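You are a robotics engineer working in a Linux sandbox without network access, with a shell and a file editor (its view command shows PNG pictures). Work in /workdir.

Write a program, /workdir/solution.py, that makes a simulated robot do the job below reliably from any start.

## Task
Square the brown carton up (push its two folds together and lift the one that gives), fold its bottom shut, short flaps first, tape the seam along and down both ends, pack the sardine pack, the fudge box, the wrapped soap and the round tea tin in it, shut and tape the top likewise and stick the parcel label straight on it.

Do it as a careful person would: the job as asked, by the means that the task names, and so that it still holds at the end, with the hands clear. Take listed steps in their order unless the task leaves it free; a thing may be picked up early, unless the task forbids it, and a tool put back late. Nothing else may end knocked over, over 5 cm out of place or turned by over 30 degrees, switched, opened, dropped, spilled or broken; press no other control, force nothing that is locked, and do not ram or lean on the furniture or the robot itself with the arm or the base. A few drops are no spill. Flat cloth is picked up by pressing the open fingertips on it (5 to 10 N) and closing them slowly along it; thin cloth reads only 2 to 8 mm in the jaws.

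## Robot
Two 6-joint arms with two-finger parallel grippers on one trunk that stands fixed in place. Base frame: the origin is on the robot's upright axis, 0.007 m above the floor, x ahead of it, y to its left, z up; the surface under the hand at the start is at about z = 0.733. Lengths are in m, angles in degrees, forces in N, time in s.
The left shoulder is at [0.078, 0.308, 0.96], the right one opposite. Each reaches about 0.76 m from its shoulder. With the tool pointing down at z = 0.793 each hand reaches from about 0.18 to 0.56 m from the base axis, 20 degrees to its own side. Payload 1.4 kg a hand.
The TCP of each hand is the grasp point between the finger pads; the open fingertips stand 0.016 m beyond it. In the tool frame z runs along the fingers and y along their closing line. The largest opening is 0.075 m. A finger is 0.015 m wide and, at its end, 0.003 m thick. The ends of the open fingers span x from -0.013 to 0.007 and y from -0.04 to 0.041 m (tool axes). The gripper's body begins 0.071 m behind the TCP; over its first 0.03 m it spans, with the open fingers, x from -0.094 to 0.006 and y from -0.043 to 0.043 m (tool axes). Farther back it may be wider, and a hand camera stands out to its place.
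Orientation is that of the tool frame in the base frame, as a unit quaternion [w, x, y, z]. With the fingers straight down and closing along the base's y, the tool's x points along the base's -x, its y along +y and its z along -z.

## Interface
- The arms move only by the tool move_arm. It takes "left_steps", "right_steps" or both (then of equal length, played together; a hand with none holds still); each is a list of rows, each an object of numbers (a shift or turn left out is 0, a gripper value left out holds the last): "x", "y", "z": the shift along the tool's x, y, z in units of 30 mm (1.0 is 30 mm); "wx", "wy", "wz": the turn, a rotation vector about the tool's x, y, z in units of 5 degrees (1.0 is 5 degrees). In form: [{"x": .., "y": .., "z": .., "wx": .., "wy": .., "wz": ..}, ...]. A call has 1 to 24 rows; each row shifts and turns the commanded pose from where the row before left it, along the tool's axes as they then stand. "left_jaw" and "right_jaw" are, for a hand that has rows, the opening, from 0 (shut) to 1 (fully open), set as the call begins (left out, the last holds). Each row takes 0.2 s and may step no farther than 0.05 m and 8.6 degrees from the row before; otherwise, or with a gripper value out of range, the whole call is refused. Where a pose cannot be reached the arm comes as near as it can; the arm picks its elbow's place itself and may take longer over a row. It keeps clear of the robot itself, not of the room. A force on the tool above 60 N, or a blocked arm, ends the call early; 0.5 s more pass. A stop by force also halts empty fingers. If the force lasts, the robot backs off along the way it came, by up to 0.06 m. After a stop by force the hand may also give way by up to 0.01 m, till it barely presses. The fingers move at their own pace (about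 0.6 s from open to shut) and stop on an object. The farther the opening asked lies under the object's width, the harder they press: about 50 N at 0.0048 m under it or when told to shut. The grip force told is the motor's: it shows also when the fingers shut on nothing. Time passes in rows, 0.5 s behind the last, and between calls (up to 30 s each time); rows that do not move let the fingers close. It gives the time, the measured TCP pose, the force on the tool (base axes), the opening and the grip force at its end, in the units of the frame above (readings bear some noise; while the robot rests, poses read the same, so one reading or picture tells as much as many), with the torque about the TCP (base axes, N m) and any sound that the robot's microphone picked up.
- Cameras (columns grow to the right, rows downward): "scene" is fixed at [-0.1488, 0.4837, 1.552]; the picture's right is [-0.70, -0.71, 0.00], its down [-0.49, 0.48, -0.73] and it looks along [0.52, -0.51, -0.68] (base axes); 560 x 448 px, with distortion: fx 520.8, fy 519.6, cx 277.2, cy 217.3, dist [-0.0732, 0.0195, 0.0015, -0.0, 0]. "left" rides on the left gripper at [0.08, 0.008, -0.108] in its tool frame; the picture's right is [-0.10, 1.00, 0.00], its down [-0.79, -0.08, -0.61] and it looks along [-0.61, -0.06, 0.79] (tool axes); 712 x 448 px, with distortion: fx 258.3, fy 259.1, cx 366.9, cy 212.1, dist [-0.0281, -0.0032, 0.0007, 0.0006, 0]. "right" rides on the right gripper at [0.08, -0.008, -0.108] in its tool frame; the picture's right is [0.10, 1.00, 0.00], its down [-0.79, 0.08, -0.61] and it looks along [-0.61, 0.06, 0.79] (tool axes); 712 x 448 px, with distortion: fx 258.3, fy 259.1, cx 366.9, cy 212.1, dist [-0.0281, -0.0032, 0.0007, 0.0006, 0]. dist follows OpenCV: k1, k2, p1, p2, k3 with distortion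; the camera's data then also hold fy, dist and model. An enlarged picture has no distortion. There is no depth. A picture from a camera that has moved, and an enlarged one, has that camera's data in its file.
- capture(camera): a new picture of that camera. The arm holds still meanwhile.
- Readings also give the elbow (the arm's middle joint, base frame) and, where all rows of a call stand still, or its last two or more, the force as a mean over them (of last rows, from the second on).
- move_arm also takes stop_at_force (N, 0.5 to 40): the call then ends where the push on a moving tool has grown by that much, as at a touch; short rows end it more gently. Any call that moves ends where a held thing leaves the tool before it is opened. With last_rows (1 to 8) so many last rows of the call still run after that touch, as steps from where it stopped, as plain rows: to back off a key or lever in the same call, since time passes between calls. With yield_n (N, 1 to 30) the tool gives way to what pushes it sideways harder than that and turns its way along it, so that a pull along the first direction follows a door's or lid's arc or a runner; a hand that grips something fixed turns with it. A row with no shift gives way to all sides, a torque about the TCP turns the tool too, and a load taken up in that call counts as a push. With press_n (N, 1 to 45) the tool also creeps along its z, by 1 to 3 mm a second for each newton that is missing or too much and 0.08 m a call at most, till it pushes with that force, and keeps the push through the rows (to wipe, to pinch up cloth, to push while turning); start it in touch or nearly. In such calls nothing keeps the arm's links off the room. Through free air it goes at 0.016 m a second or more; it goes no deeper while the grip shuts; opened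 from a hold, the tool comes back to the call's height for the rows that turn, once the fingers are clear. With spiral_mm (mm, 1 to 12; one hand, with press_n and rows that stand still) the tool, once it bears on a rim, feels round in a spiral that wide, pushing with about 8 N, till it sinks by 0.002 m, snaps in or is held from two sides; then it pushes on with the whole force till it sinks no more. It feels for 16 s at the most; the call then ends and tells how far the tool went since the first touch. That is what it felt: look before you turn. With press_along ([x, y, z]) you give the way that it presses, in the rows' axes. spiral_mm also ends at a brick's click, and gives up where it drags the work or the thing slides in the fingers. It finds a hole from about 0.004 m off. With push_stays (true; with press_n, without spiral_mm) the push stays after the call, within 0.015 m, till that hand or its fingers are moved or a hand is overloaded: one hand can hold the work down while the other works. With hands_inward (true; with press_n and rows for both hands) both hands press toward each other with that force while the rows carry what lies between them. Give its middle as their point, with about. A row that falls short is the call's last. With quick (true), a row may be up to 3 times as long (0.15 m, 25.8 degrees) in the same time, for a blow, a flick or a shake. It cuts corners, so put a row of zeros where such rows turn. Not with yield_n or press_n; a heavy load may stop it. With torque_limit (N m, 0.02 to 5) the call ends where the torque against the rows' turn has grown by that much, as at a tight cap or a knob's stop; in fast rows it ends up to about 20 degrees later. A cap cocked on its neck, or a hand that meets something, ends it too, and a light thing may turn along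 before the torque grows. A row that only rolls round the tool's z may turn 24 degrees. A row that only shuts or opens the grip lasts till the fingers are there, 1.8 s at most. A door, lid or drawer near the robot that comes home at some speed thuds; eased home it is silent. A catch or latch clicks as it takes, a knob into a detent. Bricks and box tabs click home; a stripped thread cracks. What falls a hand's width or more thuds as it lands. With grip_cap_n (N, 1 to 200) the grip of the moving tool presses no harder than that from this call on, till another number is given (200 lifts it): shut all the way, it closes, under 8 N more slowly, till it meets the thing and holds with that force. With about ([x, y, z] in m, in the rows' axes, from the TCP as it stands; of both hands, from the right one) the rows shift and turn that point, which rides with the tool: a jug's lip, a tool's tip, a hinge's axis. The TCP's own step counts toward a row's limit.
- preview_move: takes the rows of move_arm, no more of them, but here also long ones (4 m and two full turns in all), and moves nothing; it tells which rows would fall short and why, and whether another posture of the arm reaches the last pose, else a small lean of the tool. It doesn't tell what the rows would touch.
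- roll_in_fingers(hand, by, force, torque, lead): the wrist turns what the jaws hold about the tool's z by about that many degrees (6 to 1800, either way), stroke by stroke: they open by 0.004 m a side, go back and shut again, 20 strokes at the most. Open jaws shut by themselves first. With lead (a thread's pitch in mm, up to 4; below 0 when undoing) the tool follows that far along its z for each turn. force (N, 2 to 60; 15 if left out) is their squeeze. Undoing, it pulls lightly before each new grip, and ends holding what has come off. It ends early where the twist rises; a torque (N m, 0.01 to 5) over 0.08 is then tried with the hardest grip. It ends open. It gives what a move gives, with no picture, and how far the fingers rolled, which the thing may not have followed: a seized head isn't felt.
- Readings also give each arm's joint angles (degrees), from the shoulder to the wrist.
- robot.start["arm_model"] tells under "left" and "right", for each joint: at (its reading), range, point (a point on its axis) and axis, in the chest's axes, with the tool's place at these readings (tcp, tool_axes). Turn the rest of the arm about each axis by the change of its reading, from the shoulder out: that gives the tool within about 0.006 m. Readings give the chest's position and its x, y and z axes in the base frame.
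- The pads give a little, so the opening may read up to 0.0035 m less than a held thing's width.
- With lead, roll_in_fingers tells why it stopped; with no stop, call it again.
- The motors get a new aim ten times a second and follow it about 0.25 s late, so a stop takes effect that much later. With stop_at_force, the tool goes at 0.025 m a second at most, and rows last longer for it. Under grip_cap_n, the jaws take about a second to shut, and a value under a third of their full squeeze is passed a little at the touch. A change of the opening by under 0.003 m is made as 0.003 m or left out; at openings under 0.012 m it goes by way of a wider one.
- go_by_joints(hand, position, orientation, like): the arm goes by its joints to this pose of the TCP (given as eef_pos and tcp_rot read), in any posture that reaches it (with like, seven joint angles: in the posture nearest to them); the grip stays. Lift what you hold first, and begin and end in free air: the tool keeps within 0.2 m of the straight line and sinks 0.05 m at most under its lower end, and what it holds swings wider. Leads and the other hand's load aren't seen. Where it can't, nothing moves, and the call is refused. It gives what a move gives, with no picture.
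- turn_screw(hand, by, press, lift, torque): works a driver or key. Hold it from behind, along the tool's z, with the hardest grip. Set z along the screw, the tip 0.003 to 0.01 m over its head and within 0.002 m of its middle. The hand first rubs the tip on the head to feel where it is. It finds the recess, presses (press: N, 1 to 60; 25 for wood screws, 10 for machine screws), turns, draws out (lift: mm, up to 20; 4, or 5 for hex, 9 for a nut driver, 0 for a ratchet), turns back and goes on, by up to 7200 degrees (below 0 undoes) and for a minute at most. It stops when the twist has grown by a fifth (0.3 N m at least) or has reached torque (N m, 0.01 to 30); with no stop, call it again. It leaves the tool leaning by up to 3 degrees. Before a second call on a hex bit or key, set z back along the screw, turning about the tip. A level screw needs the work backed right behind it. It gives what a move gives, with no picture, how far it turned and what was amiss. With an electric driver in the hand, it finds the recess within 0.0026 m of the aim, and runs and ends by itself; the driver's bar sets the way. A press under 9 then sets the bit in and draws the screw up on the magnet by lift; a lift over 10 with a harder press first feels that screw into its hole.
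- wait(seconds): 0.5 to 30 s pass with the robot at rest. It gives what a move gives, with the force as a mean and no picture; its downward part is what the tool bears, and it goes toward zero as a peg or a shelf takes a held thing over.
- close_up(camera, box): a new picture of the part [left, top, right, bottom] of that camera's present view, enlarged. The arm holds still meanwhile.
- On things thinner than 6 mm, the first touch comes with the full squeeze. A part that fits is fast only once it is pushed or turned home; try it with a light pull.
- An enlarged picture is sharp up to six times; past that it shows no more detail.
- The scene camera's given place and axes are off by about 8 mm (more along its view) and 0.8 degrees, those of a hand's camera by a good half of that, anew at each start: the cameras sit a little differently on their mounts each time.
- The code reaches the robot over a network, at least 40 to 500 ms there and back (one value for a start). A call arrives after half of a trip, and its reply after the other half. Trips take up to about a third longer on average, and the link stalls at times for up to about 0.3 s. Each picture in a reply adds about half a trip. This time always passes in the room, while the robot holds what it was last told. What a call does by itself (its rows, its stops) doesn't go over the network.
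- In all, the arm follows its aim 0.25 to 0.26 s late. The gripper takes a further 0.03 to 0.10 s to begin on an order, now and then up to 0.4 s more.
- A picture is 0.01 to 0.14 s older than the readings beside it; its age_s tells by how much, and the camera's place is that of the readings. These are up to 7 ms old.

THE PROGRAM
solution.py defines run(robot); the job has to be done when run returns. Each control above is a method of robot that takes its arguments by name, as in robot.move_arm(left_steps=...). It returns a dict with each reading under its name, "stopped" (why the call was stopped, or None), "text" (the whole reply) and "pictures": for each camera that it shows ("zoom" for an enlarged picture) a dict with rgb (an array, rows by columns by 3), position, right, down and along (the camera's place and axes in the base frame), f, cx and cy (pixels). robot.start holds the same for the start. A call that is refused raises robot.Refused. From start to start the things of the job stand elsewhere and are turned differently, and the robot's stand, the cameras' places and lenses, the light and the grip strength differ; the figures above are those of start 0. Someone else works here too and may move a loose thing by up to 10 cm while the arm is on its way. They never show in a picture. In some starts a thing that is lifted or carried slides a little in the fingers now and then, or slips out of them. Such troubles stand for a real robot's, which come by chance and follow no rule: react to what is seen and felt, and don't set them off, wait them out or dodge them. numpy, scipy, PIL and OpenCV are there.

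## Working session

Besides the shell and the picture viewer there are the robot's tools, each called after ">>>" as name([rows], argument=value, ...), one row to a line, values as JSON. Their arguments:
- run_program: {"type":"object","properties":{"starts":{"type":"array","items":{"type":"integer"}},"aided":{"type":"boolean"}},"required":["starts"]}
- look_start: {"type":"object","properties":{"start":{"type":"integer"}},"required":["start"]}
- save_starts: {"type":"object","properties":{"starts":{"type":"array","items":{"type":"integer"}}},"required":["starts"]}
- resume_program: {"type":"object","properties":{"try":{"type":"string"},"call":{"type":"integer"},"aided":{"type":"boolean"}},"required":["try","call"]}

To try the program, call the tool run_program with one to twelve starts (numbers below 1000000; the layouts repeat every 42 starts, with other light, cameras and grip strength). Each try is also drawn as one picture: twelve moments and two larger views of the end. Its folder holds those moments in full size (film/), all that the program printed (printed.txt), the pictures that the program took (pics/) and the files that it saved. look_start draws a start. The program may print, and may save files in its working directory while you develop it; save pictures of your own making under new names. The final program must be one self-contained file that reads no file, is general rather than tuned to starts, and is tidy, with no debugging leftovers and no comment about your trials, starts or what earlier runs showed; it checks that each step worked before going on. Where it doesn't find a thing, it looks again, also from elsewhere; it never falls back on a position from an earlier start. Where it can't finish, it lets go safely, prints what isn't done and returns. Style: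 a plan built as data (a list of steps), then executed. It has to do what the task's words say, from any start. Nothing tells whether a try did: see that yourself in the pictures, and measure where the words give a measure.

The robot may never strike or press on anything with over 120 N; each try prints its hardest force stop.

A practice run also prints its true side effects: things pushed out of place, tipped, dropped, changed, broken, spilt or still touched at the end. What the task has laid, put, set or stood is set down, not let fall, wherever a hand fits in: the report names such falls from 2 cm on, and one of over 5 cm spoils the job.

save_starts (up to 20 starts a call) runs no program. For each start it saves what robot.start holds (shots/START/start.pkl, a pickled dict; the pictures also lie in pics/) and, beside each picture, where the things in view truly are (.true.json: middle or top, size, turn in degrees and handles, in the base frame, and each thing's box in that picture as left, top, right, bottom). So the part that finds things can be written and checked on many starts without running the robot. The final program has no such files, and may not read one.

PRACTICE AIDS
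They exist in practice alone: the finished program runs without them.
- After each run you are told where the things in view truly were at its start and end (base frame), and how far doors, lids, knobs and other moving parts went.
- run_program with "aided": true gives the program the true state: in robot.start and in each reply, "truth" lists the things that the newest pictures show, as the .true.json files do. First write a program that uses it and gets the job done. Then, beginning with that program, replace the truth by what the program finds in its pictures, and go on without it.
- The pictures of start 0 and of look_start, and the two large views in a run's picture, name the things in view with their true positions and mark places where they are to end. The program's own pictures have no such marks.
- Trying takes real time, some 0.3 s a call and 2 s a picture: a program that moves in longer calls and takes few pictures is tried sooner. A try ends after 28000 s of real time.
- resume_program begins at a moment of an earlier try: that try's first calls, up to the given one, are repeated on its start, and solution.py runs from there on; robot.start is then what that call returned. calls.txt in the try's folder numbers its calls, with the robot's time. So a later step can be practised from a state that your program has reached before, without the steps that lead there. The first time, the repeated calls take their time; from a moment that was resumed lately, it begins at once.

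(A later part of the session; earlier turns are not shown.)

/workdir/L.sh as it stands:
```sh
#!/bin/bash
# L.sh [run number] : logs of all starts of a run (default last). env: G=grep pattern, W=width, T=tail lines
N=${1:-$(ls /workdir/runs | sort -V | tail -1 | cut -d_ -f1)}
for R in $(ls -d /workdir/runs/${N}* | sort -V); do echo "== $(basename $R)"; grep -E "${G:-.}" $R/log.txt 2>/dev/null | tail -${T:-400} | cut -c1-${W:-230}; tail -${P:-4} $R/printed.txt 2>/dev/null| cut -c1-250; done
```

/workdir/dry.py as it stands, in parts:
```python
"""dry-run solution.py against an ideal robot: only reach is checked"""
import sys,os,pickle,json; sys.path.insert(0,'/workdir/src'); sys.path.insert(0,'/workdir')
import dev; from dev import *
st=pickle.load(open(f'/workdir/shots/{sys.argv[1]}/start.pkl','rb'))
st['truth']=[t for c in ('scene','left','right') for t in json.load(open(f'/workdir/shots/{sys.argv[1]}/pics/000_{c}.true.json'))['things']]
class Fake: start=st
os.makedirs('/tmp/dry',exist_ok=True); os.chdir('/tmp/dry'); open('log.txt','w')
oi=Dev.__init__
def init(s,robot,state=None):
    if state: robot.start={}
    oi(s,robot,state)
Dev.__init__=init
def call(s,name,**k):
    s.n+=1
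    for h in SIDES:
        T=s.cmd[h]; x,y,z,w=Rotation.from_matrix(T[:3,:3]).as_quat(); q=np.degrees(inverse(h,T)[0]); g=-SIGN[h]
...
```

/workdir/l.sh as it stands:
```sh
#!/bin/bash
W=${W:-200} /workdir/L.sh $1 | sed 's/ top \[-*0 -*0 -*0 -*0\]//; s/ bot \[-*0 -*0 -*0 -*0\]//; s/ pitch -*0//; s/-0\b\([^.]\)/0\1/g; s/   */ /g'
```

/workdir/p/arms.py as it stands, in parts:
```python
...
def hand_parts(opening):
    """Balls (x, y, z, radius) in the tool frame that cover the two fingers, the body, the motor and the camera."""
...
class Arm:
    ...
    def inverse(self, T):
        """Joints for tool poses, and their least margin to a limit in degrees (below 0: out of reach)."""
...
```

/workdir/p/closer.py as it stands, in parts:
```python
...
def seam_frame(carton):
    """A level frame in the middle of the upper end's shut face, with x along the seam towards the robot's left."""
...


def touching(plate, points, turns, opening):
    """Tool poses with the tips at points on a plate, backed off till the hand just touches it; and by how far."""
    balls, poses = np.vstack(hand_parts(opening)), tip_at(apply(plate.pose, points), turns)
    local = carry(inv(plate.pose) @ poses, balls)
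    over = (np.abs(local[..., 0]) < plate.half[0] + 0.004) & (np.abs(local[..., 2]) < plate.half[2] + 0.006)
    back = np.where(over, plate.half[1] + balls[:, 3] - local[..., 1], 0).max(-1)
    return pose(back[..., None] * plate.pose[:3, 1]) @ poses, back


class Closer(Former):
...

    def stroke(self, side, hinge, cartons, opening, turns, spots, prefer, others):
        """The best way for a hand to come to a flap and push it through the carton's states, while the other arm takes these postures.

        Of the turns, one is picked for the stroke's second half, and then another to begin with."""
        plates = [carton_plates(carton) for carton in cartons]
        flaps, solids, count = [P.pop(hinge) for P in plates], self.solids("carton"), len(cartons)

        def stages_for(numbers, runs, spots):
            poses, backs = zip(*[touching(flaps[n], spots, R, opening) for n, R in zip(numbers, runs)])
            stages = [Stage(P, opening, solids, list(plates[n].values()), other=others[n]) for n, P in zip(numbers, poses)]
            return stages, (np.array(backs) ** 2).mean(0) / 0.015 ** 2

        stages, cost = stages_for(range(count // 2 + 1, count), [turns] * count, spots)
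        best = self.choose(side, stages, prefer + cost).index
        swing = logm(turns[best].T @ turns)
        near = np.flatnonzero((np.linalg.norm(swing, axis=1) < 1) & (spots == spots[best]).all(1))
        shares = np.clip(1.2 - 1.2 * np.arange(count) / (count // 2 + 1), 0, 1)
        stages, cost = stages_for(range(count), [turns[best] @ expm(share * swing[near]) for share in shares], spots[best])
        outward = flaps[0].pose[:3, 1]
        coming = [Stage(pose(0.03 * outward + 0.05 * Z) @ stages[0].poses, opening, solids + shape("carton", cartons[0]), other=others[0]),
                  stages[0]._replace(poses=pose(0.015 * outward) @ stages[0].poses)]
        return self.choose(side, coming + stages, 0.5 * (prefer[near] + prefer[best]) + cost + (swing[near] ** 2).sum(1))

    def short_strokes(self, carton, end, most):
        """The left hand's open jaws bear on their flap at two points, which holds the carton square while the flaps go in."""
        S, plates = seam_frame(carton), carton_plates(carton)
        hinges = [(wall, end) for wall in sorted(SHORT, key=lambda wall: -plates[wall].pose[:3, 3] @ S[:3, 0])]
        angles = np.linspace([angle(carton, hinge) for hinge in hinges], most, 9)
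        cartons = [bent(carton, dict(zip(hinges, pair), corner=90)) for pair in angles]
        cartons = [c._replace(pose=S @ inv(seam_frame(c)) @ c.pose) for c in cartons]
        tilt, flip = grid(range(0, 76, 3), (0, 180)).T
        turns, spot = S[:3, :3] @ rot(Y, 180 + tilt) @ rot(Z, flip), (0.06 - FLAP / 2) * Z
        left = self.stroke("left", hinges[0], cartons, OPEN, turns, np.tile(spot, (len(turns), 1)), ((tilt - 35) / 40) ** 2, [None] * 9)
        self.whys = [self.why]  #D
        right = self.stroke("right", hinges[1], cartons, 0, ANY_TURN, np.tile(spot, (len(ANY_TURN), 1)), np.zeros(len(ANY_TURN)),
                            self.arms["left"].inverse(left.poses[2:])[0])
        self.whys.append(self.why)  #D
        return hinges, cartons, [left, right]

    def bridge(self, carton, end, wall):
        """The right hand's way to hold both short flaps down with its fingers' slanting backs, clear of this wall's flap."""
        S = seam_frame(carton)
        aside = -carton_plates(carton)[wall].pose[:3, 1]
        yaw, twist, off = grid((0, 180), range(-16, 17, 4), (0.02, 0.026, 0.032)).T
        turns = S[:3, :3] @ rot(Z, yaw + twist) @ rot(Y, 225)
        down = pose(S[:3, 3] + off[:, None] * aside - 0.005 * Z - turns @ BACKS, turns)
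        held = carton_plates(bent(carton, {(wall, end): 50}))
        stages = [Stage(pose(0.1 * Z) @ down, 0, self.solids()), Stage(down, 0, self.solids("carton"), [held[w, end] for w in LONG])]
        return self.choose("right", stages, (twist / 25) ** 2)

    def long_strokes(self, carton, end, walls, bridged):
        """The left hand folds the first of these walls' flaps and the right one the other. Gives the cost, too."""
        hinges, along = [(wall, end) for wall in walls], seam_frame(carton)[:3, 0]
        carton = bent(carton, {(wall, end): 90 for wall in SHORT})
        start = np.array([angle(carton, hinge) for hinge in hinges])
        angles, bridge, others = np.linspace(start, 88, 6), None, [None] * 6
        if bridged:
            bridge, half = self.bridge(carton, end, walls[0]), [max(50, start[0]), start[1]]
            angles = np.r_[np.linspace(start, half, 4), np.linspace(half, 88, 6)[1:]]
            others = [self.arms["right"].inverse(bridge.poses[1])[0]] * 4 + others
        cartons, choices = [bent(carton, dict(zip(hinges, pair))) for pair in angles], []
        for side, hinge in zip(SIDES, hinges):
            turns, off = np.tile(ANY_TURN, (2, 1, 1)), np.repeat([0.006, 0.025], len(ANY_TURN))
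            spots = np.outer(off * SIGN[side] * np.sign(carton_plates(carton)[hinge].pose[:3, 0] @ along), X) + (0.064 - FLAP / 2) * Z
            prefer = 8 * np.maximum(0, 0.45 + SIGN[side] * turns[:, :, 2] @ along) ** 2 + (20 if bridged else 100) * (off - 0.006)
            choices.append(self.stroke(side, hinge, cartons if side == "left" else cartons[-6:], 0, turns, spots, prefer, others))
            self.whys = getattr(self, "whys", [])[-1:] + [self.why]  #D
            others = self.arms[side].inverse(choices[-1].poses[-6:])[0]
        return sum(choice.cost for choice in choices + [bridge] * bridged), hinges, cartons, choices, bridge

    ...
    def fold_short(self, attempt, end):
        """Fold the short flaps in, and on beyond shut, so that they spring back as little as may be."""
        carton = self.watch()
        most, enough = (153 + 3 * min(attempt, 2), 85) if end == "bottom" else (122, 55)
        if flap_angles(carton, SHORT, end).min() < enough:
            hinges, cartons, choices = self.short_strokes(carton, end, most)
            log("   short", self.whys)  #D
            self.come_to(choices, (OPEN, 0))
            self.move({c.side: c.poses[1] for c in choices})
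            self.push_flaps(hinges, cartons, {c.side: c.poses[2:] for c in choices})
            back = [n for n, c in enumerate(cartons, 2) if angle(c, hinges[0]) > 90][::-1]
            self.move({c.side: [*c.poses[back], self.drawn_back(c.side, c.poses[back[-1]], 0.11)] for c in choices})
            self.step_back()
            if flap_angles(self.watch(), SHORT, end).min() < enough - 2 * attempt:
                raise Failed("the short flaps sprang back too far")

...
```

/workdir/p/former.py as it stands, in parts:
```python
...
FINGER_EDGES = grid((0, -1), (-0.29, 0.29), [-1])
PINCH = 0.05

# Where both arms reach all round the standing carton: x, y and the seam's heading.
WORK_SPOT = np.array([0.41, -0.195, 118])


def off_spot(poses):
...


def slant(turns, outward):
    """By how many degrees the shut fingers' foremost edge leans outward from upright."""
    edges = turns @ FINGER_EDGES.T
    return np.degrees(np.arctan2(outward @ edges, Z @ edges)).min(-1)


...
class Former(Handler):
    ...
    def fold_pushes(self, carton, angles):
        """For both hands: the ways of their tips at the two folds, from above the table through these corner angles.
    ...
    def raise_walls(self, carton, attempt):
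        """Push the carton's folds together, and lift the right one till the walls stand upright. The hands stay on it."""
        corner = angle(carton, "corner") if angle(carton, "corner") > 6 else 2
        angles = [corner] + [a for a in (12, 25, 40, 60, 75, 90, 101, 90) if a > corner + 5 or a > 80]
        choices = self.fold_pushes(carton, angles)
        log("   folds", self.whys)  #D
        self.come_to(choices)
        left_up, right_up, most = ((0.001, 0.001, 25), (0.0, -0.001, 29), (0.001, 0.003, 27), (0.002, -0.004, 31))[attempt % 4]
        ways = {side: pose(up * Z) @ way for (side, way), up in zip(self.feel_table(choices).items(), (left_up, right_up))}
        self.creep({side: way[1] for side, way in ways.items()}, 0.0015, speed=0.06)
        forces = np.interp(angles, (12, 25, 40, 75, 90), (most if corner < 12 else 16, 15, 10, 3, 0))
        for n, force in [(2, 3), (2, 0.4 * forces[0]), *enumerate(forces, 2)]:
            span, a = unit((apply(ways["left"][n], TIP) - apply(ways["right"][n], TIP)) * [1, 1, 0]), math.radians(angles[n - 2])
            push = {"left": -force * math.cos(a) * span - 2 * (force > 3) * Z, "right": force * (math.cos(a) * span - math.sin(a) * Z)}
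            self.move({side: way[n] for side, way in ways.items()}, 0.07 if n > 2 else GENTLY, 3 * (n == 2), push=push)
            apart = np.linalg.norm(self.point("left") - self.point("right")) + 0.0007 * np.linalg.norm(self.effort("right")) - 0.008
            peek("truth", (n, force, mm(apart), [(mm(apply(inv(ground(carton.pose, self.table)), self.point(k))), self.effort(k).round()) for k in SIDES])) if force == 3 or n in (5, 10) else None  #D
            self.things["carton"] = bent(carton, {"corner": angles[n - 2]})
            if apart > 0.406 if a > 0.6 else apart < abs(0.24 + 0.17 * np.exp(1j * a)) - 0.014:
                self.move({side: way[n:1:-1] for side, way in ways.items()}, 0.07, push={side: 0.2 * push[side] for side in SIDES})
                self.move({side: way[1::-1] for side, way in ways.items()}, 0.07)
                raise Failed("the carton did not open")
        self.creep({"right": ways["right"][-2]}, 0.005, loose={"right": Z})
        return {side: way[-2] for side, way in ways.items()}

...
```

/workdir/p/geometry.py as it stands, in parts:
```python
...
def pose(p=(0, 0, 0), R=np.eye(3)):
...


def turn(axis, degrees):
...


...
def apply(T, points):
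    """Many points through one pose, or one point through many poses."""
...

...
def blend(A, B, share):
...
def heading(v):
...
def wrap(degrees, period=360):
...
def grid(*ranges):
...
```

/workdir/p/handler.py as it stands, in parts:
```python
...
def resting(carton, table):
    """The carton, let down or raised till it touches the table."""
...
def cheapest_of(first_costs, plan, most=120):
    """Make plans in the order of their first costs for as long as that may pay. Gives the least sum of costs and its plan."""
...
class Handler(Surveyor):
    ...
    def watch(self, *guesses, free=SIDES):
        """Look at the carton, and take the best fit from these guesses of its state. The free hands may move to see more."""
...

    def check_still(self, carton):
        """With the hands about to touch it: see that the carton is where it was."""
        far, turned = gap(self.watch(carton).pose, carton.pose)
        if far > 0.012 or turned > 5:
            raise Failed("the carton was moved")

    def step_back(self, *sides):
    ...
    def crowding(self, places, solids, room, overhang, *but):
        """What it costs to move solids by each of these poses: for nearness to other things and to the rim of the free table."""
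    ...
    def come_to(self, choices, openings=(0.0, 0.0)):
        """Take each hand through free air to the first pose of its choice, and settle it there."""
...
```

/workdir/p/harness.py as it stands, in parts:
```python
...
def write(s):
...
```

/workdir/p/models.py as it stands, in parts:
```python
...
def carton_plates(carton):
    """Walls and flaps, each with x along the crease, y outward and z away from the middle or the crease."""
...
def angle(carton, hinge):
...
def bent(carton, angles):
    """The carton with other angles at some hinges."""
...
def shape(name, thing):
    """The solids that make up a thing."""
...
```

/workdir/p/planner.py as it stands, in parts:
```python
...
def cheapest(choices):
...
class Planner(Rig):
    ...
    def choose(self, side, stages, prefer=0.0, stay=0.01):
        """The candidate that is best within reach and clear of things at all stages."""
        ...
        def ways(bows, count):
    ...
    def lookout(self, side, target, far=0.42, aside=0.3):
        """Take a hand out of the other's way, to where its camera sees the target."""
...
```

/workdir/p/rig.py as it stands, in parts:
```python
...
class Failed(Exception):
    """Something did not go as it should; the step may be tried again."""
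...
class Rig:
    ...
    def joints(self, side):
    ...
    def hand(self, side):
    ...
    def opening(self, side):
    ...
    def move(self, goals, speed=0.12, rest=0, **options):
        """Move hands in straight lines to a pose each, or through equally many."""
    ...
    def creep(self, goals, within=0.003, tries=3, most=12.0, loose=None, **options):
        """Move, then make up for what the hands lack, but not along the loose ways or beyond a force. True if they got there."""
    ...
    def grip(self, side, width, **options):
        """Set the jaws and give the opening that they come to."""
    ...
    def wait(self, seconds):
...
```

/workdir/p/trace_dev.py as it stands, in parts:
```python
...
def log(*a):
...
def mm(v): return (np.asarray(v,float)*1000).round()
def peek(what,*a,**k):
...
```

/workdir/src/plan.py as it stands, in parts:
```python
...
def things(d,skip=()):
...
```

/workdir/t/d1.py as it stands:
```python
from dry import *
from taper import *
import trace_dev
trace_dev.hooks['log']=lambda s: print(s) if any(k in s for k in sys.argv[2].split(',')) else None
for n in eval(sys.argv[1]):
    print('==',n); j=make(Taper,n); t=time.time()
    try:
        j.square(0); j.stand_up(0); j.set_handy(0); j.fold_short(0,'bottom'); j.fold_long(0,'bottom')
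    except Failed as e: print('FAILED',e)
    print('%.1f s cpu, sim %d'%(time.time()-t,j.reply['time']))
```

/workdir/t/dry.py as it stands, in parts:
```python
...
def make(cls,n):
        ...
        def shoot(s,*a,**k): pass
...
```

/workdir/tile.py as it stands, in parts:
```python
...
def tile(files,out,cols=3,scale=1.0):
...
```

View /workdir/v/a.png

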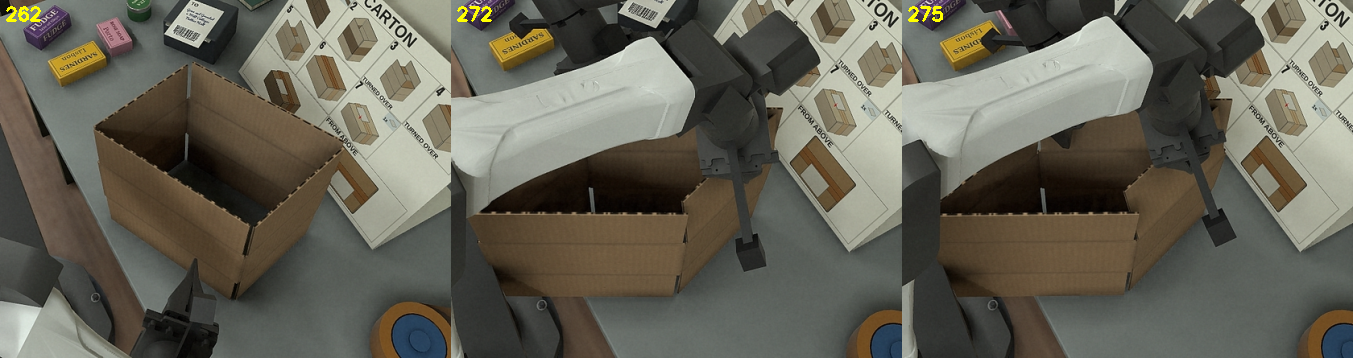

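```bash
cd /workdir && cp p/former.py src/former_v1.py && python3 - <<'E'
f=open('p/former.py').read()
f=f.replace('(12, 25, 40, 60, 75, 90, 101, 90) if','(12, 25, 40, 60, 75, 88, 99, 88) if')
i=f.index('        self.creep({"right": ways["right"][-2]}')
f=f[:i]+'''        self.move({"left": pose(0.015 * span + 0.05 * Z) @ ways["left"][-2]})

    def pinch_for(self, side, hinge, cartons, others=(), skews=(0,)):
        """The best way for a hand to pinch a flap and take the carton through these states. It may come in askew to the flap."""
        lean, flip, off, skew = grid(range(-70, 71, 10), (0, 180), np.linspace(-1, 1, 7), skews).T
        plates = [carton_plates(carton) for carton in cartons]
        flaps = [P.pop(hinge) for P in plates]
        at, turns = np.outer(off * (flaps[0].half[0] - 0.035), X) + (FLAP / 2 - 0.018) * Z, rot(Y, 180 + lean) @ rot(Z, flip)
        entry, held, out = pose(at, rot(X, skew) @ turns), pose(at, turns), pose(0.055 * Z - 0.015 * turns[:, :, 2])
        solids, rests = self.solids("carton"), [list(P.values()) for P in plates]
        stages = [Stage(flaps[0].pose @ out @ entry, PINCH, solids + rests[0] + flaps[:1]), Stage(flaps[0].pose @ entry, PINCH, solids, rests[0])]
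        stages += [Stage(flap.pose @ held, CARD, solids, rest) for flap, rest in zip(flaps[1:], rests[1:])]
        stages.append(Stage(flaps[-1].pose @ out @ held, PINCH, solids + rests[-1]))
        stages[:len(others)] = [stage._replace(other=q) for stage, q in zip(stages, others)]
        return self.choose(side, stages, 0.5 * off ** 2 + (lean / 80) ** 2 + (skew / 30) ** 2)

    def work_spots(self, cartons, yaws=range(108, 131, 4)):
        """Moves for the standing carton in these states, and what each costs for lack of room and of reach."""
        steps, B = grid(np.arange(-0.08, 0.09, 0.02), np.arange(-0.08, 0.09, 0.02), yaws), sheared(cartons[0], 90).pose
        turns = wrap(steps[:, 2] - heading(B[:3, 0]), 180)
        places = pose(np.c_[WORK_SPOT[:2] + steps[:, :2], 0 * turns], rot(Z, turns)) @ pose(-B[:3, 3] * [1, 1, 0])
        places = np.concatenate([pose()[None], places])
        return places, np.max([self.crowding(places, shape("carton", c), 0.045, 0.03, "carton") for c in cartons], 0) + off_spot(places @ B)

    def pinch(self, carton, choices):
        self.come_to(choices, (PINCH, PINCH))
        self.check_still(carton)
        self.creep({c.side: c.poses[1] for c in choices}, 0.004, 2, 5)
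        for c in choices:
            if not 0.0012 < self.grip(c.side, 0) < 0.0065:
                raise Failed("the jaws missed the flap")

    def take_through(self, cartons, choices, numbers):
        """Take the pinched carton through those of its states."""
        for n in numbers:
            self.things["carton"] = cartons[n]
            self.move({c.side: c.poses[n + 1] for c in choices}, GENTLY if n == len(cartons) - 1 else 0.1)
            self.shoot("scene")  #D
            peek("truth", (mm(cartons[n].pose[:3, 3] - self.table * Z), cartons[n].form[0], [(mm(self.opening(c.side)), mm(self.lag(c.side))) for c in choices]))  #D
            if min(self.opening(c.side) for c in choices) < 0.001:
                raise Failed("the flap slipped out of the jaws")

    def let_go(self, choices):
        for c in choices:
            self.grip(c.side, PINCH)
        self.move({c.side: c.poses[-1] for c in choices})
        self.step_back(*[c.side for c in choices])

    def open_up(self, attempt):
        """Open the flat carton. While the right hand holds it so, the left one takes a bottom flap and stands it on its top flaps."""
        if attempt:
            self.find_carton()
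        if abs(self.watch().pose[2, 2]) > 0.7:
            return
        self.raise_walls(self.carton, attempt)
        self.step_back("left")
        carton = self.watch(*[bent(self.carton, {"corner": a}) for a in (90, 60, 30)], free=["left"])
        if angle(carton, "corner") < 70:
            raise Failed("the carton sank back")
        B, edge = carton.pose, apply(carton.pose, [0, -(WIDTH + CARD) / 2, HEIGHT / 2 + FLAP])
        tipped = pose(edge, rot(B[:3, 0], 25)) @ pose(-edge) @ B
        standing = resting(carton._replace(pose=B @ turn(X, 90)), self.table)
        places, cost = self.work_spots([sheared(standing, SPRUNG, 1)], range(28, 170, 15))

        def plan(n):
            way = [resting(carton._replace(pose=P), self.table + 0.02) for P in blend(tipped, places[n] @ standing.pose, np.array([0.3, 0.65, 1]))]
            way = [sheared(c, a, 1) for c, a in zip(way, (80, 74, SPRUNG))]
            cartons = [carton, carton._replace(pose=tipped), *way, resting(way[-1], self.table)]
            choice = self.pinch_for("left", ("back", "bottom"), cartons, [self.joints("right")] * 2, (0, -12, -24))
            return choice.cost + sum(self.crowding(pose()[None], shape("carton", c), 0.02, 1, "carton")[0] for c in way[:2]), (cartons, [choice])

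        cost, (cartons, choices) = cheapest_of(cost + np.random.default_rng(attempt).uniform(0, 1, len(cost)), plan, 25)
        log("   stand", cost, choices[0].cost, mm(cartons[-1].pose[:2, 3]), heading(cartons[-1].pose[:3, 0]))  #D
        self.pinch(carton, choices)
        self.move({"right": pose(0.04 * Z - 0.02 * B[:3, 0]) @ self.hand("right")})
        self.lookout("right", cartons[-1].pose[:3, 3], 0.48, 0.34)
        self.take_through(cartons, choices, range(1, 6))
        self.let_go(choices)
        self.watch(*[sheared(self.carton, a, 1) for a in (SPRUNG, 50, 85)])

    def set_handy(self, attempt):
        """Move the standing carton by a flap to where the hands can best work on it."""
        carton = self.watch()
        places, cost = self.work_spots([carton])
        if cost[0] > cost.min() + 0.8 + 0.5 * attempt:
            goal, end = places[cost.argmin()] @ carton.pose, "top" if carton.pose[2, 2] > 0 else "bottom"
            cartons = [carton._replace(pose=P) for P in (carton.pose, *pose(0.015 * Z) @ blend(carton.pose, goal, np.array([0, 1])), goal)]
            choices = [cheapest(self.pinch_for(side, (wall, end), cartons) for wall in WALLS for side in SIDES)]
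            self.pinch(carton, choices)
            self.take_through(cartons, choices, (1, 2, 3))
            self.let_go(choices)
            if gap(self.watch().pose, goal)[0] > 0.025:
                raise Failed("the carton is not where it was put")

    def square(self, attempt):
        """With a long flap in each hand, lean the walls the other way till the creases yield, and set the carton down square."""
        carton = self.watch()
        states = [sheared(carton, a) for a in (90, OVERSQUARE, 90)]
        places, cost = self.work_spots(states[:2])
        cartons = [carton, carton] + [c._replace(pose=places[cost.argmin()] @ c.pose) for c in states + states[:1]]
        cartons[1:-1] = [resting(c, self.table + 0.012) for c in cartons[1:-1]]

        def plan(walls):
            left = self.pinch_for("left", (walls[0], "bottom"), cartons)
            right = self.pinch_for("right", (walls[1], "bottom"), cartons, self.arms["left"].inverse(left.poses)[0])
            return left.cost + right.cost, walls, [left, right]

        cost, walls, choices = cheapest(plan(walls) for walls in (LONG, LONG[::-1]))
        log("   true", walls, [c.cost for c in choices], mm(cartons[-1].pose[:2, 3]), heading(cartons[-1].pose[:3, 0]))  #D
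        self.pinch(carton, choices)
        self.take_through(cartons, choices, (1, 2, 3))
        self.wait(8)
        self.take_through(cartons, choices, (4, 5))
        goals = {c.side: c.poses[-2] for c in choices}
        for _ in range(4):
            skew = math.radians(angle(self.watch(cartons[-1], free=()), "corner") - 90)
            if abs(skew) < 0.02:
                break
            step = skew * WIDTH / 2 * cartons[-1].pose[:3, 0]
            goals = {side: pose(step if wall == "front" else -step) @ goals[side] for side, wall in zip(SIDES, walls)}
            self.move(goals, GENTLY)
        self.let_go(choices)
        if abs(angle(self.watch(), "corner") - 90) > 2.5:
            raise Failed("the carton did not stay square")
'''
f=f.replace('PINCH = 0.05\n','''PINCH = 0.05

# The corner's angle when the newly opened carton is let go, and that to which it is bent to stay square.
SPRUNG, OVERSQUARE = 68, 127
''')
f=f.replace('def slant(','''def sheared(carton, corner, share=0.5):
    """The carton with another corner angle; it stays in place this share of the way from its front wall to its back wall."""
    other = bent(carton, {"corner": corner})
    shift = carton_plates(carton)["back"].pose[:3, 3] - carton_plates(other)["back"].pose[:3, 3]
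    return other._replace(pose=pose(share * shift) @ other.pose)


def slant(''')
open('p/former.py','w').write(f)
h=open('p/handler.py').read()
h=h.replace('gap(self.watch(carton).pose','gap(self.watch(carton, free=()).pose')
h=h.replace('''    def check_still(''','''    def find_carton(self):
        self.watch(*[bent(self.carton, {"corner": a}) for a in (2, 25, 50, 75, 100)])

    def check_still(''')
open('p/handler.py','w').write(h)
c=open('p/closer.py').read()
i=c.index('    def short_strokes'); j=c.index('    def bridge')
c=c[:i]+'''    def short_strokes(self, carton, end, most):
        """The hands push the short flaps towards each other at their middles, which leaves the carton square and in place."""
        along, plates = seam_frame(carton)[:3, 0], carton_plates(carton)
        hinges = [(wall, end) for wall in sorted(SHORT, key=lambda wall: -plates[wall].pose[:3, 3] @ along)]
        cartons = [bent(carton, dict(zip(hinges, pair))) for pair in np.linspace([angle(carton, hinge) for hinge in hinges], most, 9)]
        choices, others, spots = [], [None] * 9, np.tile((0.06 - FLAP / 2) * Z, (len(ANY_TURN), 1))
        for side, hinge in zip(SIDES, hinges):
            choices.append(self.stroke(side, hinge, cartons, ANY_TURN, spots, np.zeros(len(spots)), others))
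            self.whys = getattr(self, "whys", [])[-1:] + [self.why]  #D
            others = self.arms[side].inverse(choices[-1].poses[2:])[0]
        return hinges, cartons, choices

'''+c[j:]
c=c.replace('def stroke(self, side, hinge, cartons, opening, turns','def stroke(self, side, hinge, cartons, turns').replace('spots, R, opening)','spots, R)').replace('Stage(P, opening, solids, list','Stage(P, 0, solids, list').replace('stages[0].poses, opening, solids','stages[0].poses, 0, solids').replace('cartons[-6:], 0, turns','cartons[-6:], turns')
c=c.replace('def touching(plate, points, turns, opening):','def touching(plate, points, turns):').replace('hand_parts(opening)), tip_at','hand_parts(0)), tip_at').replace('Tool poses with the tips at','Tool poses with the shut tips at').replace('self.come_to(choices, (OPEN, 0))','self.come_to(choices)\n            self.check_still(carton)')
open('p/closer.py','w').write(c)
E
sed -i "s/^PLAN=.*/PLAN=[('calibrate',2),('open_up',1),('square',2),('fold_short',1,'bottom'),('fold_long',1,'bottom')]/" solution.py
sed -i 's/j.square(0); j.stand_up(0); j.set_handy(0);/j.open_up(0); j.square(0);/' t/d1.py; cd t;  python3 d1.py "(0,1,2,3,5,6,7,8,9,10,11,16,18)" FAIL,stand,true,route | paste -sd' ' | sed 's/==/\n/g; s/  */ /g'
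```

```text
 0 stand 2.99 1.42 [361 -184] 118 true (back front) (0.736 1.84) [390 -235] 120 2.3 s cpu, sim 176 
 1 stand 2.77 1.11 [361 -204] 118 true (back front) (0.888 1.66) [390 -255] 120 2.6 s cpu, sim 167 
 2 stand 4.37 2.15 [401 -224] 118 true (back front) (2.62 1.01) [390 -275] 120 2.6 s cpu, sim 164 
 3 stand 19.9 10.1 [321 -240] 163Traceback (most recent call last):
  File "/workdir/t/d1.py", line 8, in <module>
    j.open_up(0); j.square(0); j.fold_short(0,'bottom'); j.fold_long(0,'bottom')
    ~~~~~~~~~^^^
  File "/workdir/p/former.py", line 169, in open_up
    self.lookout("right", cartons[-1].pose[:3, 3], 0.48, 0.34)
    ~~~~~~~~~~~~^^^^^^^^^^^^^^^^^^^^^^^^^^^^^^^^^^^^^^^^^^^^^^
  File "/workdir/p/planner.py", line 188, in lookout
    self.go(side, self.choose(side, [stage], prefer, 0.03).poses[0])
                  ~~~~~~~~~~~^^^^^^^^^^^^^^^^^^^^^^^^^^^^^
  File "/workdir/p/planner.py", line 116, in choose
    return Choice(total.min(), side, stacked(stages)[:, total.argmin()], total.argmin())
                  ~~~~~~~~~^^
    return umr_minimum(a, axis, None, out, keepdims, initial, where)
ValueError: zero-size array to reduction operation minimum which has no identity
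```

```bash
cd /workdir/t; cat tv.py common.py mklay.py; python3 tv.py
```

```text
from dry import *
sheet([topview(LAY[n][1],tag=str(n),S=330) for n in sorted(LAY)][:12],3)
print(sorted(LAY))
import sys,glob,pickle,time,json; sys.path.insert(0,'/workdir/p')
from models import *
from PIL import Image
np.set_printoptions(precision=4, suppress=True, linewidth=190)
def eye_of(p): return pose(p['position'],axes(p['along'],p['right']))
def draw(view,eye,solids,blockers=(),col=(0,255,0),img=None,spacing=0.006):
    img=view.rgb.copy() if img is None else img
    img[view.clear<0.5]=img[view.clear<0.5]*[1,1,0.6]+[0,0,70]
    P,o,w,inner=outline(view,eye,solids,list(blockers),spacing)
    for (u,v),i in zip(view.project(P,eye),inner): cv2.circle(img,(int(u*16),int(v*16)),12,(255,255,0) if i else col,-1,cv2.LINE_AA,4)
    return img
def sheet(imgs,cols,scale=1,out='/workdir/v/a.png'):
    imgs=[cv2.resize(i,None,fx=scale,fy=scale,interpolation=cv2.INTER_AREA if scale<1 else cv2.INTER_CUBIC) for i in imgs]
    h=max(i.shape[0] for i in imgs); w=max(i.shape[1] for i in imgs); S=np.zeros((h*(-(-len(imgs)//cols)),w*cols,3),np.uint8)
    for n,i in enumerate(imgs): S[n//cols*h:n//cols*h+i.shape[0],n%cols*w:n%cols*w+i.shape[1]]=i
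    Image.fromarray(S).save(out)
def text(img,s): cv2.putText(img,s,(5,25),0,0.8,(255,255,255),2); return img
def lumps_of(last,cam): return [l for k in SIDES for l in arm_lumps(k,joints_from_reading(k,last[k+'_joint angles']),last[k+'_grip_width'],k==cam)]
def topview(things,extra=(),tag='',S=380):
    img=np.full((int(.9*S),int(1.4*S),3),245,np.uint8); px=lambda P:(np.c_[.48-P[:,1],.95-P[:,0]]*S).astype(np.int32)
    for k in SIDES:
        for r in (.02,.5): cv2.circle(img,tuple(int(a) for a in px(SHOULDER[k][None])[0]),int(r*S),(190,190,190),1)
    cv2.line(img,(0,int(.79*S)),(999,int(.79*S)),(150,150,150),1)
    C={'card':(170,120,60),'yellow':(220,190,0),'purple':(120,40,150),'pink':(240,130,160),'green':(30,130,50),'orange':(240,130,0),'blue':(30,80,200),'white':(0,170,170),'dark':(0,0,0),None:(150,150,150)}
    for s in [s for n,t in things.items() for s in shape(n,t)]+list(extra):
        P=apply(s.pose,PRISMS[s.sides][1].reshape(-1,3)*s.half); cv2.polylines(img,[cv2.convexHull(px(P))],True,C.get(s.colour,s.colour),1,cv2.LINE_AA)
    cv2.putText(img,tag,(5,22),0,0.7,(0,0,0),2); return img
from common import *
from survey import *
import harness
st=pickle.load(open('/workdir/shots/9/start.pkl','rb'))
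class Fake: start=st; Refused=KeyError
j=Surveyor(Fake()); L={}
for n in (0,1,2,3,5,6,7,8,10,11,16,18):
    V=[]
    for f in sorted(glob.glob(f'/workdir/runs/022_start{n}/s0*.pkl')):
        D=pickle.load(open(f,'rb')); j.reply=D['last']; V.append(j.view(j.snapshot(f.split('_')[-1][:-4],D['pic'])))
    T=pickle.load(open(f'/workdir/runs/022_start{n}/st11.pkl','rb'))['T']; harness.H.T={k.replace('brown carton ',''):dict(v,n=0) for k,v in T.items()}
    th={k:harness.true_thing(k) for k in ('carton','feeder','tape gun',*GOODS)}; zt=T['brown carton']['centre'][2]-.002 if 'brown carton' in T else th['carton'].pose[2,3]-.089
    B=th['carton'].pose; th['carton']=th['carton']._replace(pose=pose([*B[:2,3],zt+.089],rot(Z,heading(B[:3,0]))@rot(X,90)))
    for k in th:
        if th[k] is None: th[k]=search(k,V,stances(k,zt),BENCH).thing; print(n,k)
    for k in GOODS: th[k].pose[2,3]=zt+GOODS[k][1][2]
    th['leaflet']=search_leaflet(V,zt,corners(shape('carton',th['carton'])).mean(0),TRUNK[:1]).thing; L[n]=(zt,th)
d=pickle.load(open('/workdir/runs/046_start9/ck01.pkl','rb'))[0]; L[9]=(d['table'],d['things'])
pickle.dump(L,open('lay.pkl','wb'))
[0, 1, 2, 3, 5, 6, 7, 8, 9, 10, 11, 16, 18]
```

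View /workdir/v/a.png

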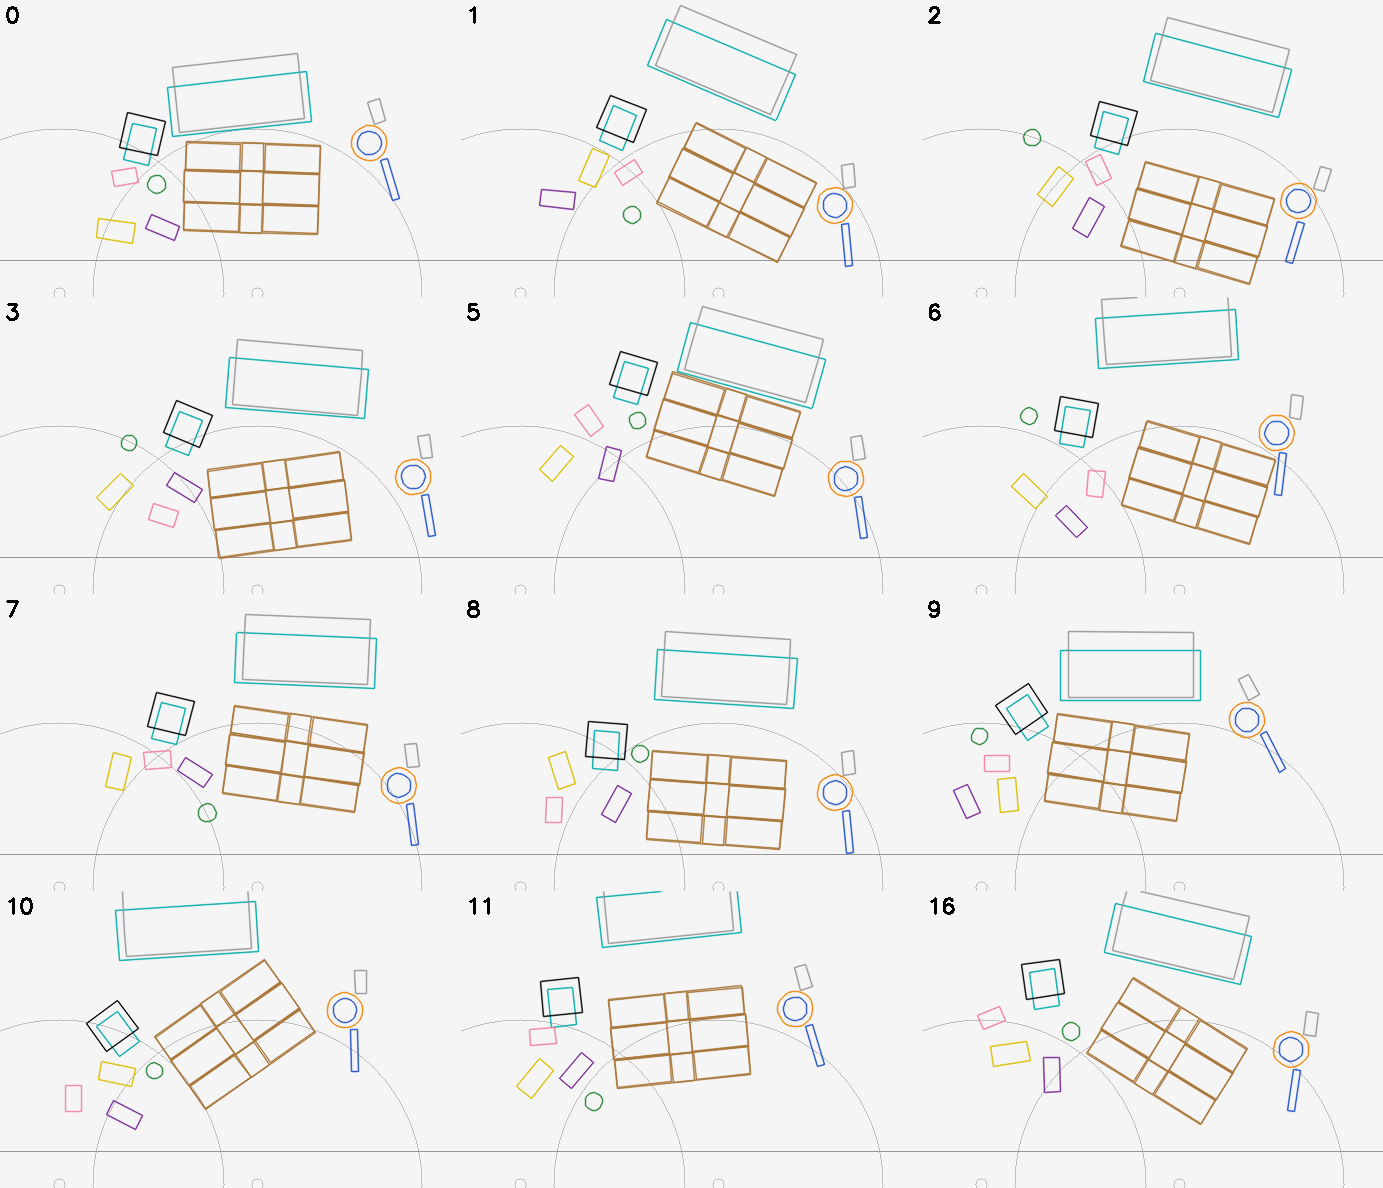

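```bash
cd /workdir/t; cat > map2.py <<'E'
from dry import *
from taper import *
j=make(Taper,9); j.things={'carton':j.carton}; j.aim={k:np.radians([0,20,10,50,0,0]) for k in SIDES}
xs=np.arange(.30,.58,.04); ys=np.arange(0.02,-.40,-.07)
for yaw in map(int,sys.argv[1:]):
  print('yaw',yaw,' y=',ys.round(2))
  for x in xs:
    row=[]
    for y in ys:
        c=Thing(pose([x,y,j.table+.089],rot(Z,yaw)@rot(X,90)),np.array([2.]+[0]*8)); j.things['carton']=c
        ch=j.fold_pushes(c,[2,25,60,88]); q=j.arms['right'].inverse(ch[1].poses[-2])[0]; o=bent(c,{'corner':92}); B=o.pose; edge=apply(B,[0,-.089,.1355])
        p=j.pinch_for('left',('back','bottom'),[o,o._replace(pose=pose(edge,rot(B[:3,0],25))@pose(-edge)@B)],[q,q],(0,-12,-24))
        row.append('%d%d%d'%tuple(min(9,a.cost) for a in ch+[p]))
    print('  %.2f'%x,*row)
E
OPENBLAS_NUM_THREADS=1 python3 map2.py 55 70 > /tmp/a & OPENBLAS_NUM_THREADS=1 python3 map2.py 85 100 > /tmp/b; wait; paste /tmp/a /tmp/b
```

```text
yaw 55  y= [ 0.02 -0.05 -0.12 -0.19 -0.26 -0.33]	yaw 85  y= [ 0.02 -0.05 -0.12 -0.19 -0.26 -0.33]
  0.30 099 098 092 021 010 010	  0.30 009 007 004 003 013 013
  0.34 096 091 020 000 000 000	  0.34 003 002 001 001 001 012
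  0.38 051 050 010 000 000 100	  0.38 001 001 001 000 000 010
  0.42 021 020 010 000 100 200	  0.42 000 000 000 000 000 010
  0.46 000 000 100 100 100 200	  0.46 000 000 000 000 000 010
  0.50 100 100 100 200 200 301	  0.50 000 000 000 000 000 010
  0.54 200 200 200 200 300 909	  0.54 000 000 000 000 000 111
yaw 70  y= [ 0.02 -0.05 -0.12 -0.19 -0.26 -0.33]	yaw 100  y= [ 0.02 -0.05 -0.12 -0.19 -0.26 -0.33]
  0.30 069 027 003 001 011 011	  0.30 009 009 009 009 019 029
  0.34 034 012 001 001 000 000	  0.34 004 004 004 004 015 025
  0.38 001 000 000 000 000 000	  0.38 001 001 001 001 012 022
  0.42 000 000 000 000 000 000	  0.42 000 000 000 000 010 020
  0.46 000 000 000 000 000 100	  0.46 000 000 000 000 010 030
  0.50 000 000 000 000 100 200	  0.50 000 000 000 010 010 091
  0.54 000 000 000 100 100 301	  0.54 000 000 010 010 030 091
```

>>> resume_program(try="052_start9", call=46, aided=true)

```text
start 9: the program ran to its end; ended at 196 s after 69 calls; force stops 0; side effects: none; picture: runs/058_start9/film.png
truly, at the start (base frame, m): brown carton middle [0.442, -0.023, 0.742], turned -98.0 degrees; sardine pack middle [0.343, 0.222, 0.754], turned -174.0 degrees; brown carton inside top [0.398, -0.016, 0.829], turned -98.0 degrees; fudge box middle [0.32, 0.341, 0.76], turned 26.0 degrees; wrapped soap middle [0.438, 0.256, 0.755], turned -89.0 degrees; round tea tin middle [0.519, 0.308, 0.76], turned -158.0 degrees; parcel label middle [0.58, 0.167, 0.815], turned -56.0 degrees; brown carton front bottom flap middle [0.349, -0.01, 0.742], turned to 0.0 degrees (shut 90.0, open 0.0); brown carton left bottom flap middle [0.358, 0.025, 0.749], turned to 0.0 degrees (shut 90.0, open 0.0); brown carton back bottom flap middle [0.325,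 -0.178, 0.752], turned to 0.0 degrees (shut 90.0, open 0.0); brown carton right bottom flap middle [0.324, -0.213, 0.745], turned to -0.0 degrees (shut 90.0, open 0.0); brown carton left wall middle [0.447, 0.012, 0.749], turned to 2.0 degrees (shut 90.0, open 0.0); brown carton back wall middle [0.418, -0.191, 0.752], turned to 178.0 degrees (shut 90.0, open 0.0); brown carton right wall middle [0.413, -0.226, 0.745], turned to 2.0 degrees (shut 90.0, open 0.0); label feeder middle [0.601, 0.181, 0.778], turned -56.0 degrees; brown carton front top flap middle [0.535, -0.036, 0.742], turned to 0.0 degrees (shut 90.0, open 0.0)
truly, at the end (base frame, m): brown carton middle [0.347, -0.122, 0.877], turned -60.0 degrees; sardine pack middle [0.343, 0.222, 0.754], turned -174.0 degrees; brown carton inside top [0.423, -0.079, 0.921], turned -60.0 degrees; fudge box middle [0.32, 0.341, 0.76], turned 26.0 degrees; wrapped soap middle [0.438, 0.256, 0.755], turned -89.0 degrees; round tea tin middle [0.519, 0.308, 0.76], turned -158.0 degrees; parcel label middle [0.58, 0.167, 0.815], turned -56.0 degrees; brown carton back bottom flap middle [0.512, -0.179, 0.971], turned to -3.6 degrees (shut 90.0, open 0.0); brown carton right bottom flap middle [0.487, -0.257, 0.967], turned to -0.0 degrees (shut 90.0, open 0.0); brown carton front bottom flap middle [0.347, -0.122, 0.971], turned to 0.1 degrees (shut 90.0, open 0.0); brown carton back wall middle [0.509, -0.181, 0.877], turned to 140.7 degrees (shut 90.0, open 0.0); brown carton left bottom flap middle [0.369, -0.045, 0.967], turned to 0.3 degrees (shut 90.0, open 0.0); brown carton right wall middle [0.487, -0.257, 0.877], turned to 39.3 degrees (shut 90.0, open 0.0); brown carton left wall middle [0.37, -0.045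, 0.877], turned to 39.3 degrees (shut 90.0, open 0.0); brown carton back top flap middle [0.509, -0.181, 0.783], turned to 0.0 degrees (shut 90.0, open 0.0); brown carton right top flap middle [0.487, -0.257, 0.787], turned to -0.0 degrees (shut 90.0, open 0.0)
truly, parts that move: brown carton front bottom flap turns from 90 (shut) to 0 (open) degrees: 0 at the start, 0 to 0.1 on the way, 0.1 at the end; brown carton left bottom flap turns from 90 (shut) to 0 (open) degrees: 0 at the start, 0 to 0.3 on the way, 0.3 at the end; brown carton back bottom flap turns from 90 (shut) to 0 (open) degrees: 0 at the start, -17.5 to 0 on the way, -3.6 at the end; brown carton right bottom flap turns from 90 (shut) to 0 (open) degrees: -0 at the start, -0 to -0 on the way, -0 at the end; brown carton left wall turns from 90 (shut) to 0 (open) degrees: 2 at the start, 2 to 101.7 on the way, 39.3 at the end; brown carton back wall turns from 90 (shut) to 0 (open) degrees: 178 at the start, 78.3 to 178 on the way, 140.7 at the end; brown carton right wall turns from 90 (shut) to 0 (open) degrees: 2 at the start, 2 to 101.7 on the way, 39.3 at the end; brown carton front top flap turns from 90 (shut) to 0 (open) degrees: 0 at the start, 0 to 1.9 on the way, 1.9 at the end
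While backing off: the right arm cannot go that way.
```

```bash
cd /workdir
./l.sh | tail -n +9
```

```text
68 (10 0.4 295 (([126 29 1] [0 -1 0]) ([-116 -3 173] [0 0 -7]))) TRUE [442 -24 88] yaw 82 roll 90 c 93
73 seen carton 0.73/0.73 247 [441 -25 88] yaw 82 roll 90 c 92 top [-1 0 0 0] bot [1 0 5 -2] ERR [0 -1 0] -0.2 [0 -1 0 0 0 1 0 5 -2]
73 stand 7.24 6.41 [401 -164] 118
79 seen carton 0.77/0.77 193 [441 -25 88] yaw 82 roll 90 c 91 top [-1 0 0 0] bot [2 1 -2 -1] ERR [1 -1 1] -0.3 [-1 -1 0 0 0 2 1 -2 -1]
85 ([491 -31 137] 92.4 ((3 [8 3 5]))) TRUE [490 -5 131] yaw 82 roll 112 c 82 bot [0 -4 0 0]
87 ([471 -55 186] 80 ((3 [2 -1 7]))) TRUE [474 1 178] yaw 95 roll 131 pitch -2 c 64 bot [0 -5 0 0]
89 ([438 -108 187] 74 ((3 [0 -3 10]))) TRUE [438 -60 174] yaw 108 roll 153 pitch -1 c 62 bot [0 -6 0 0]
91 ([401 -164 156] 68 ((3 [-7 -4 -1]))) TRUE [414 -91 150] yaw 120 roll 172 pitch 2 c 47 bot [0 -7 0 0]
93 ([401 -164 136] 68 ((3 [-7 2 -11]))) TRUE [419 -81 139] yaw 119 roll 178 c 39 bot [0 -2 0 0]
99 seen carton 0.79/0.79 577 [424 -79 133] yaw 120 roll -180 c 40 top [0 1 0 2] bot [1 -3 -1 1] ERR [2 -1 -2] -0.2 [0 0 1 0 0 0 0 -1 1]
99 STEP 2 open_up | sim 154 wall 81 cpu 8
102 seen carton 0.80/0.80 583 [425 -79 133] yaw 119 roll 180 c 40 top [0 2 0 1] bot [0 -3 -1 1] ERR [2 0 -3] -0.2 [0 0 2 0 0 0 0 -1 1]
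102 true (back front) (1.41 26.7) [410 -195] 116
104 FAILED square the right arm cannot go that way
112 seen carton 0.82/0.82 534 [424 -80 133] yaw 120 roll 180 pitch 1 c 40 top [1 1 0 2] bot [0 -4 -1 1] ERR [1 -1 -2] -0.2 [0 1 1 0 0 0 -1 -1 0]
112 true (back front) (1.52 25.8) [410 -195] 116
115 call move_arm None (right hand out of reach, approached as far as the arm can: row 19 (row 19: the arm would meet the other arm; short by 0.007 m and 1.0 degrees))
115 FAILED square a pose was out of reach
While backing off: the right arm cannot go that way.
```

```bash
cd /workdir && python3 - <<'E'
import json,glob
import numpy as np
S={}
for f in glob.glob('shots/*/pics/*.true.json')+glob.glob('shots/*/*.true.json'):
    d=json.load(open(f)); d=d if isinstance(d,list) else d.get('things',d)
    for t in d:
        if any(k in t['name'] for k in('sardine','fudge','soap','tin','gun')): S.setdefault(t['name'],set()).add(tuple(t['size'])+(t.get('tilt',0),))
for k,v in S.items(): v=np.array(list(v)); print(k,len(v),v.min(0),v.max(0))
E
```

```text
sardine pack 17 [0.096 0.052 0.025 0.   ] [0.112 0.06  0.029 0.   ]
fudge box 20 [0.093 0.045 0.034 0.   ] [0.108 0.052 0.039 0.   ]
wrapped soap 17 [0.072 0.046 0.026 0.   ] [0.081 0.051 0.03  0.   ]
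round tea tin 17 [0.047 0.047 0.036 0.   ] [0.055 0.055 0.042 0.   ]
blue tape gun 1 [0.307 0.125 0.058 0.   ] [0.307 0.125 0.058 0.   ]
```

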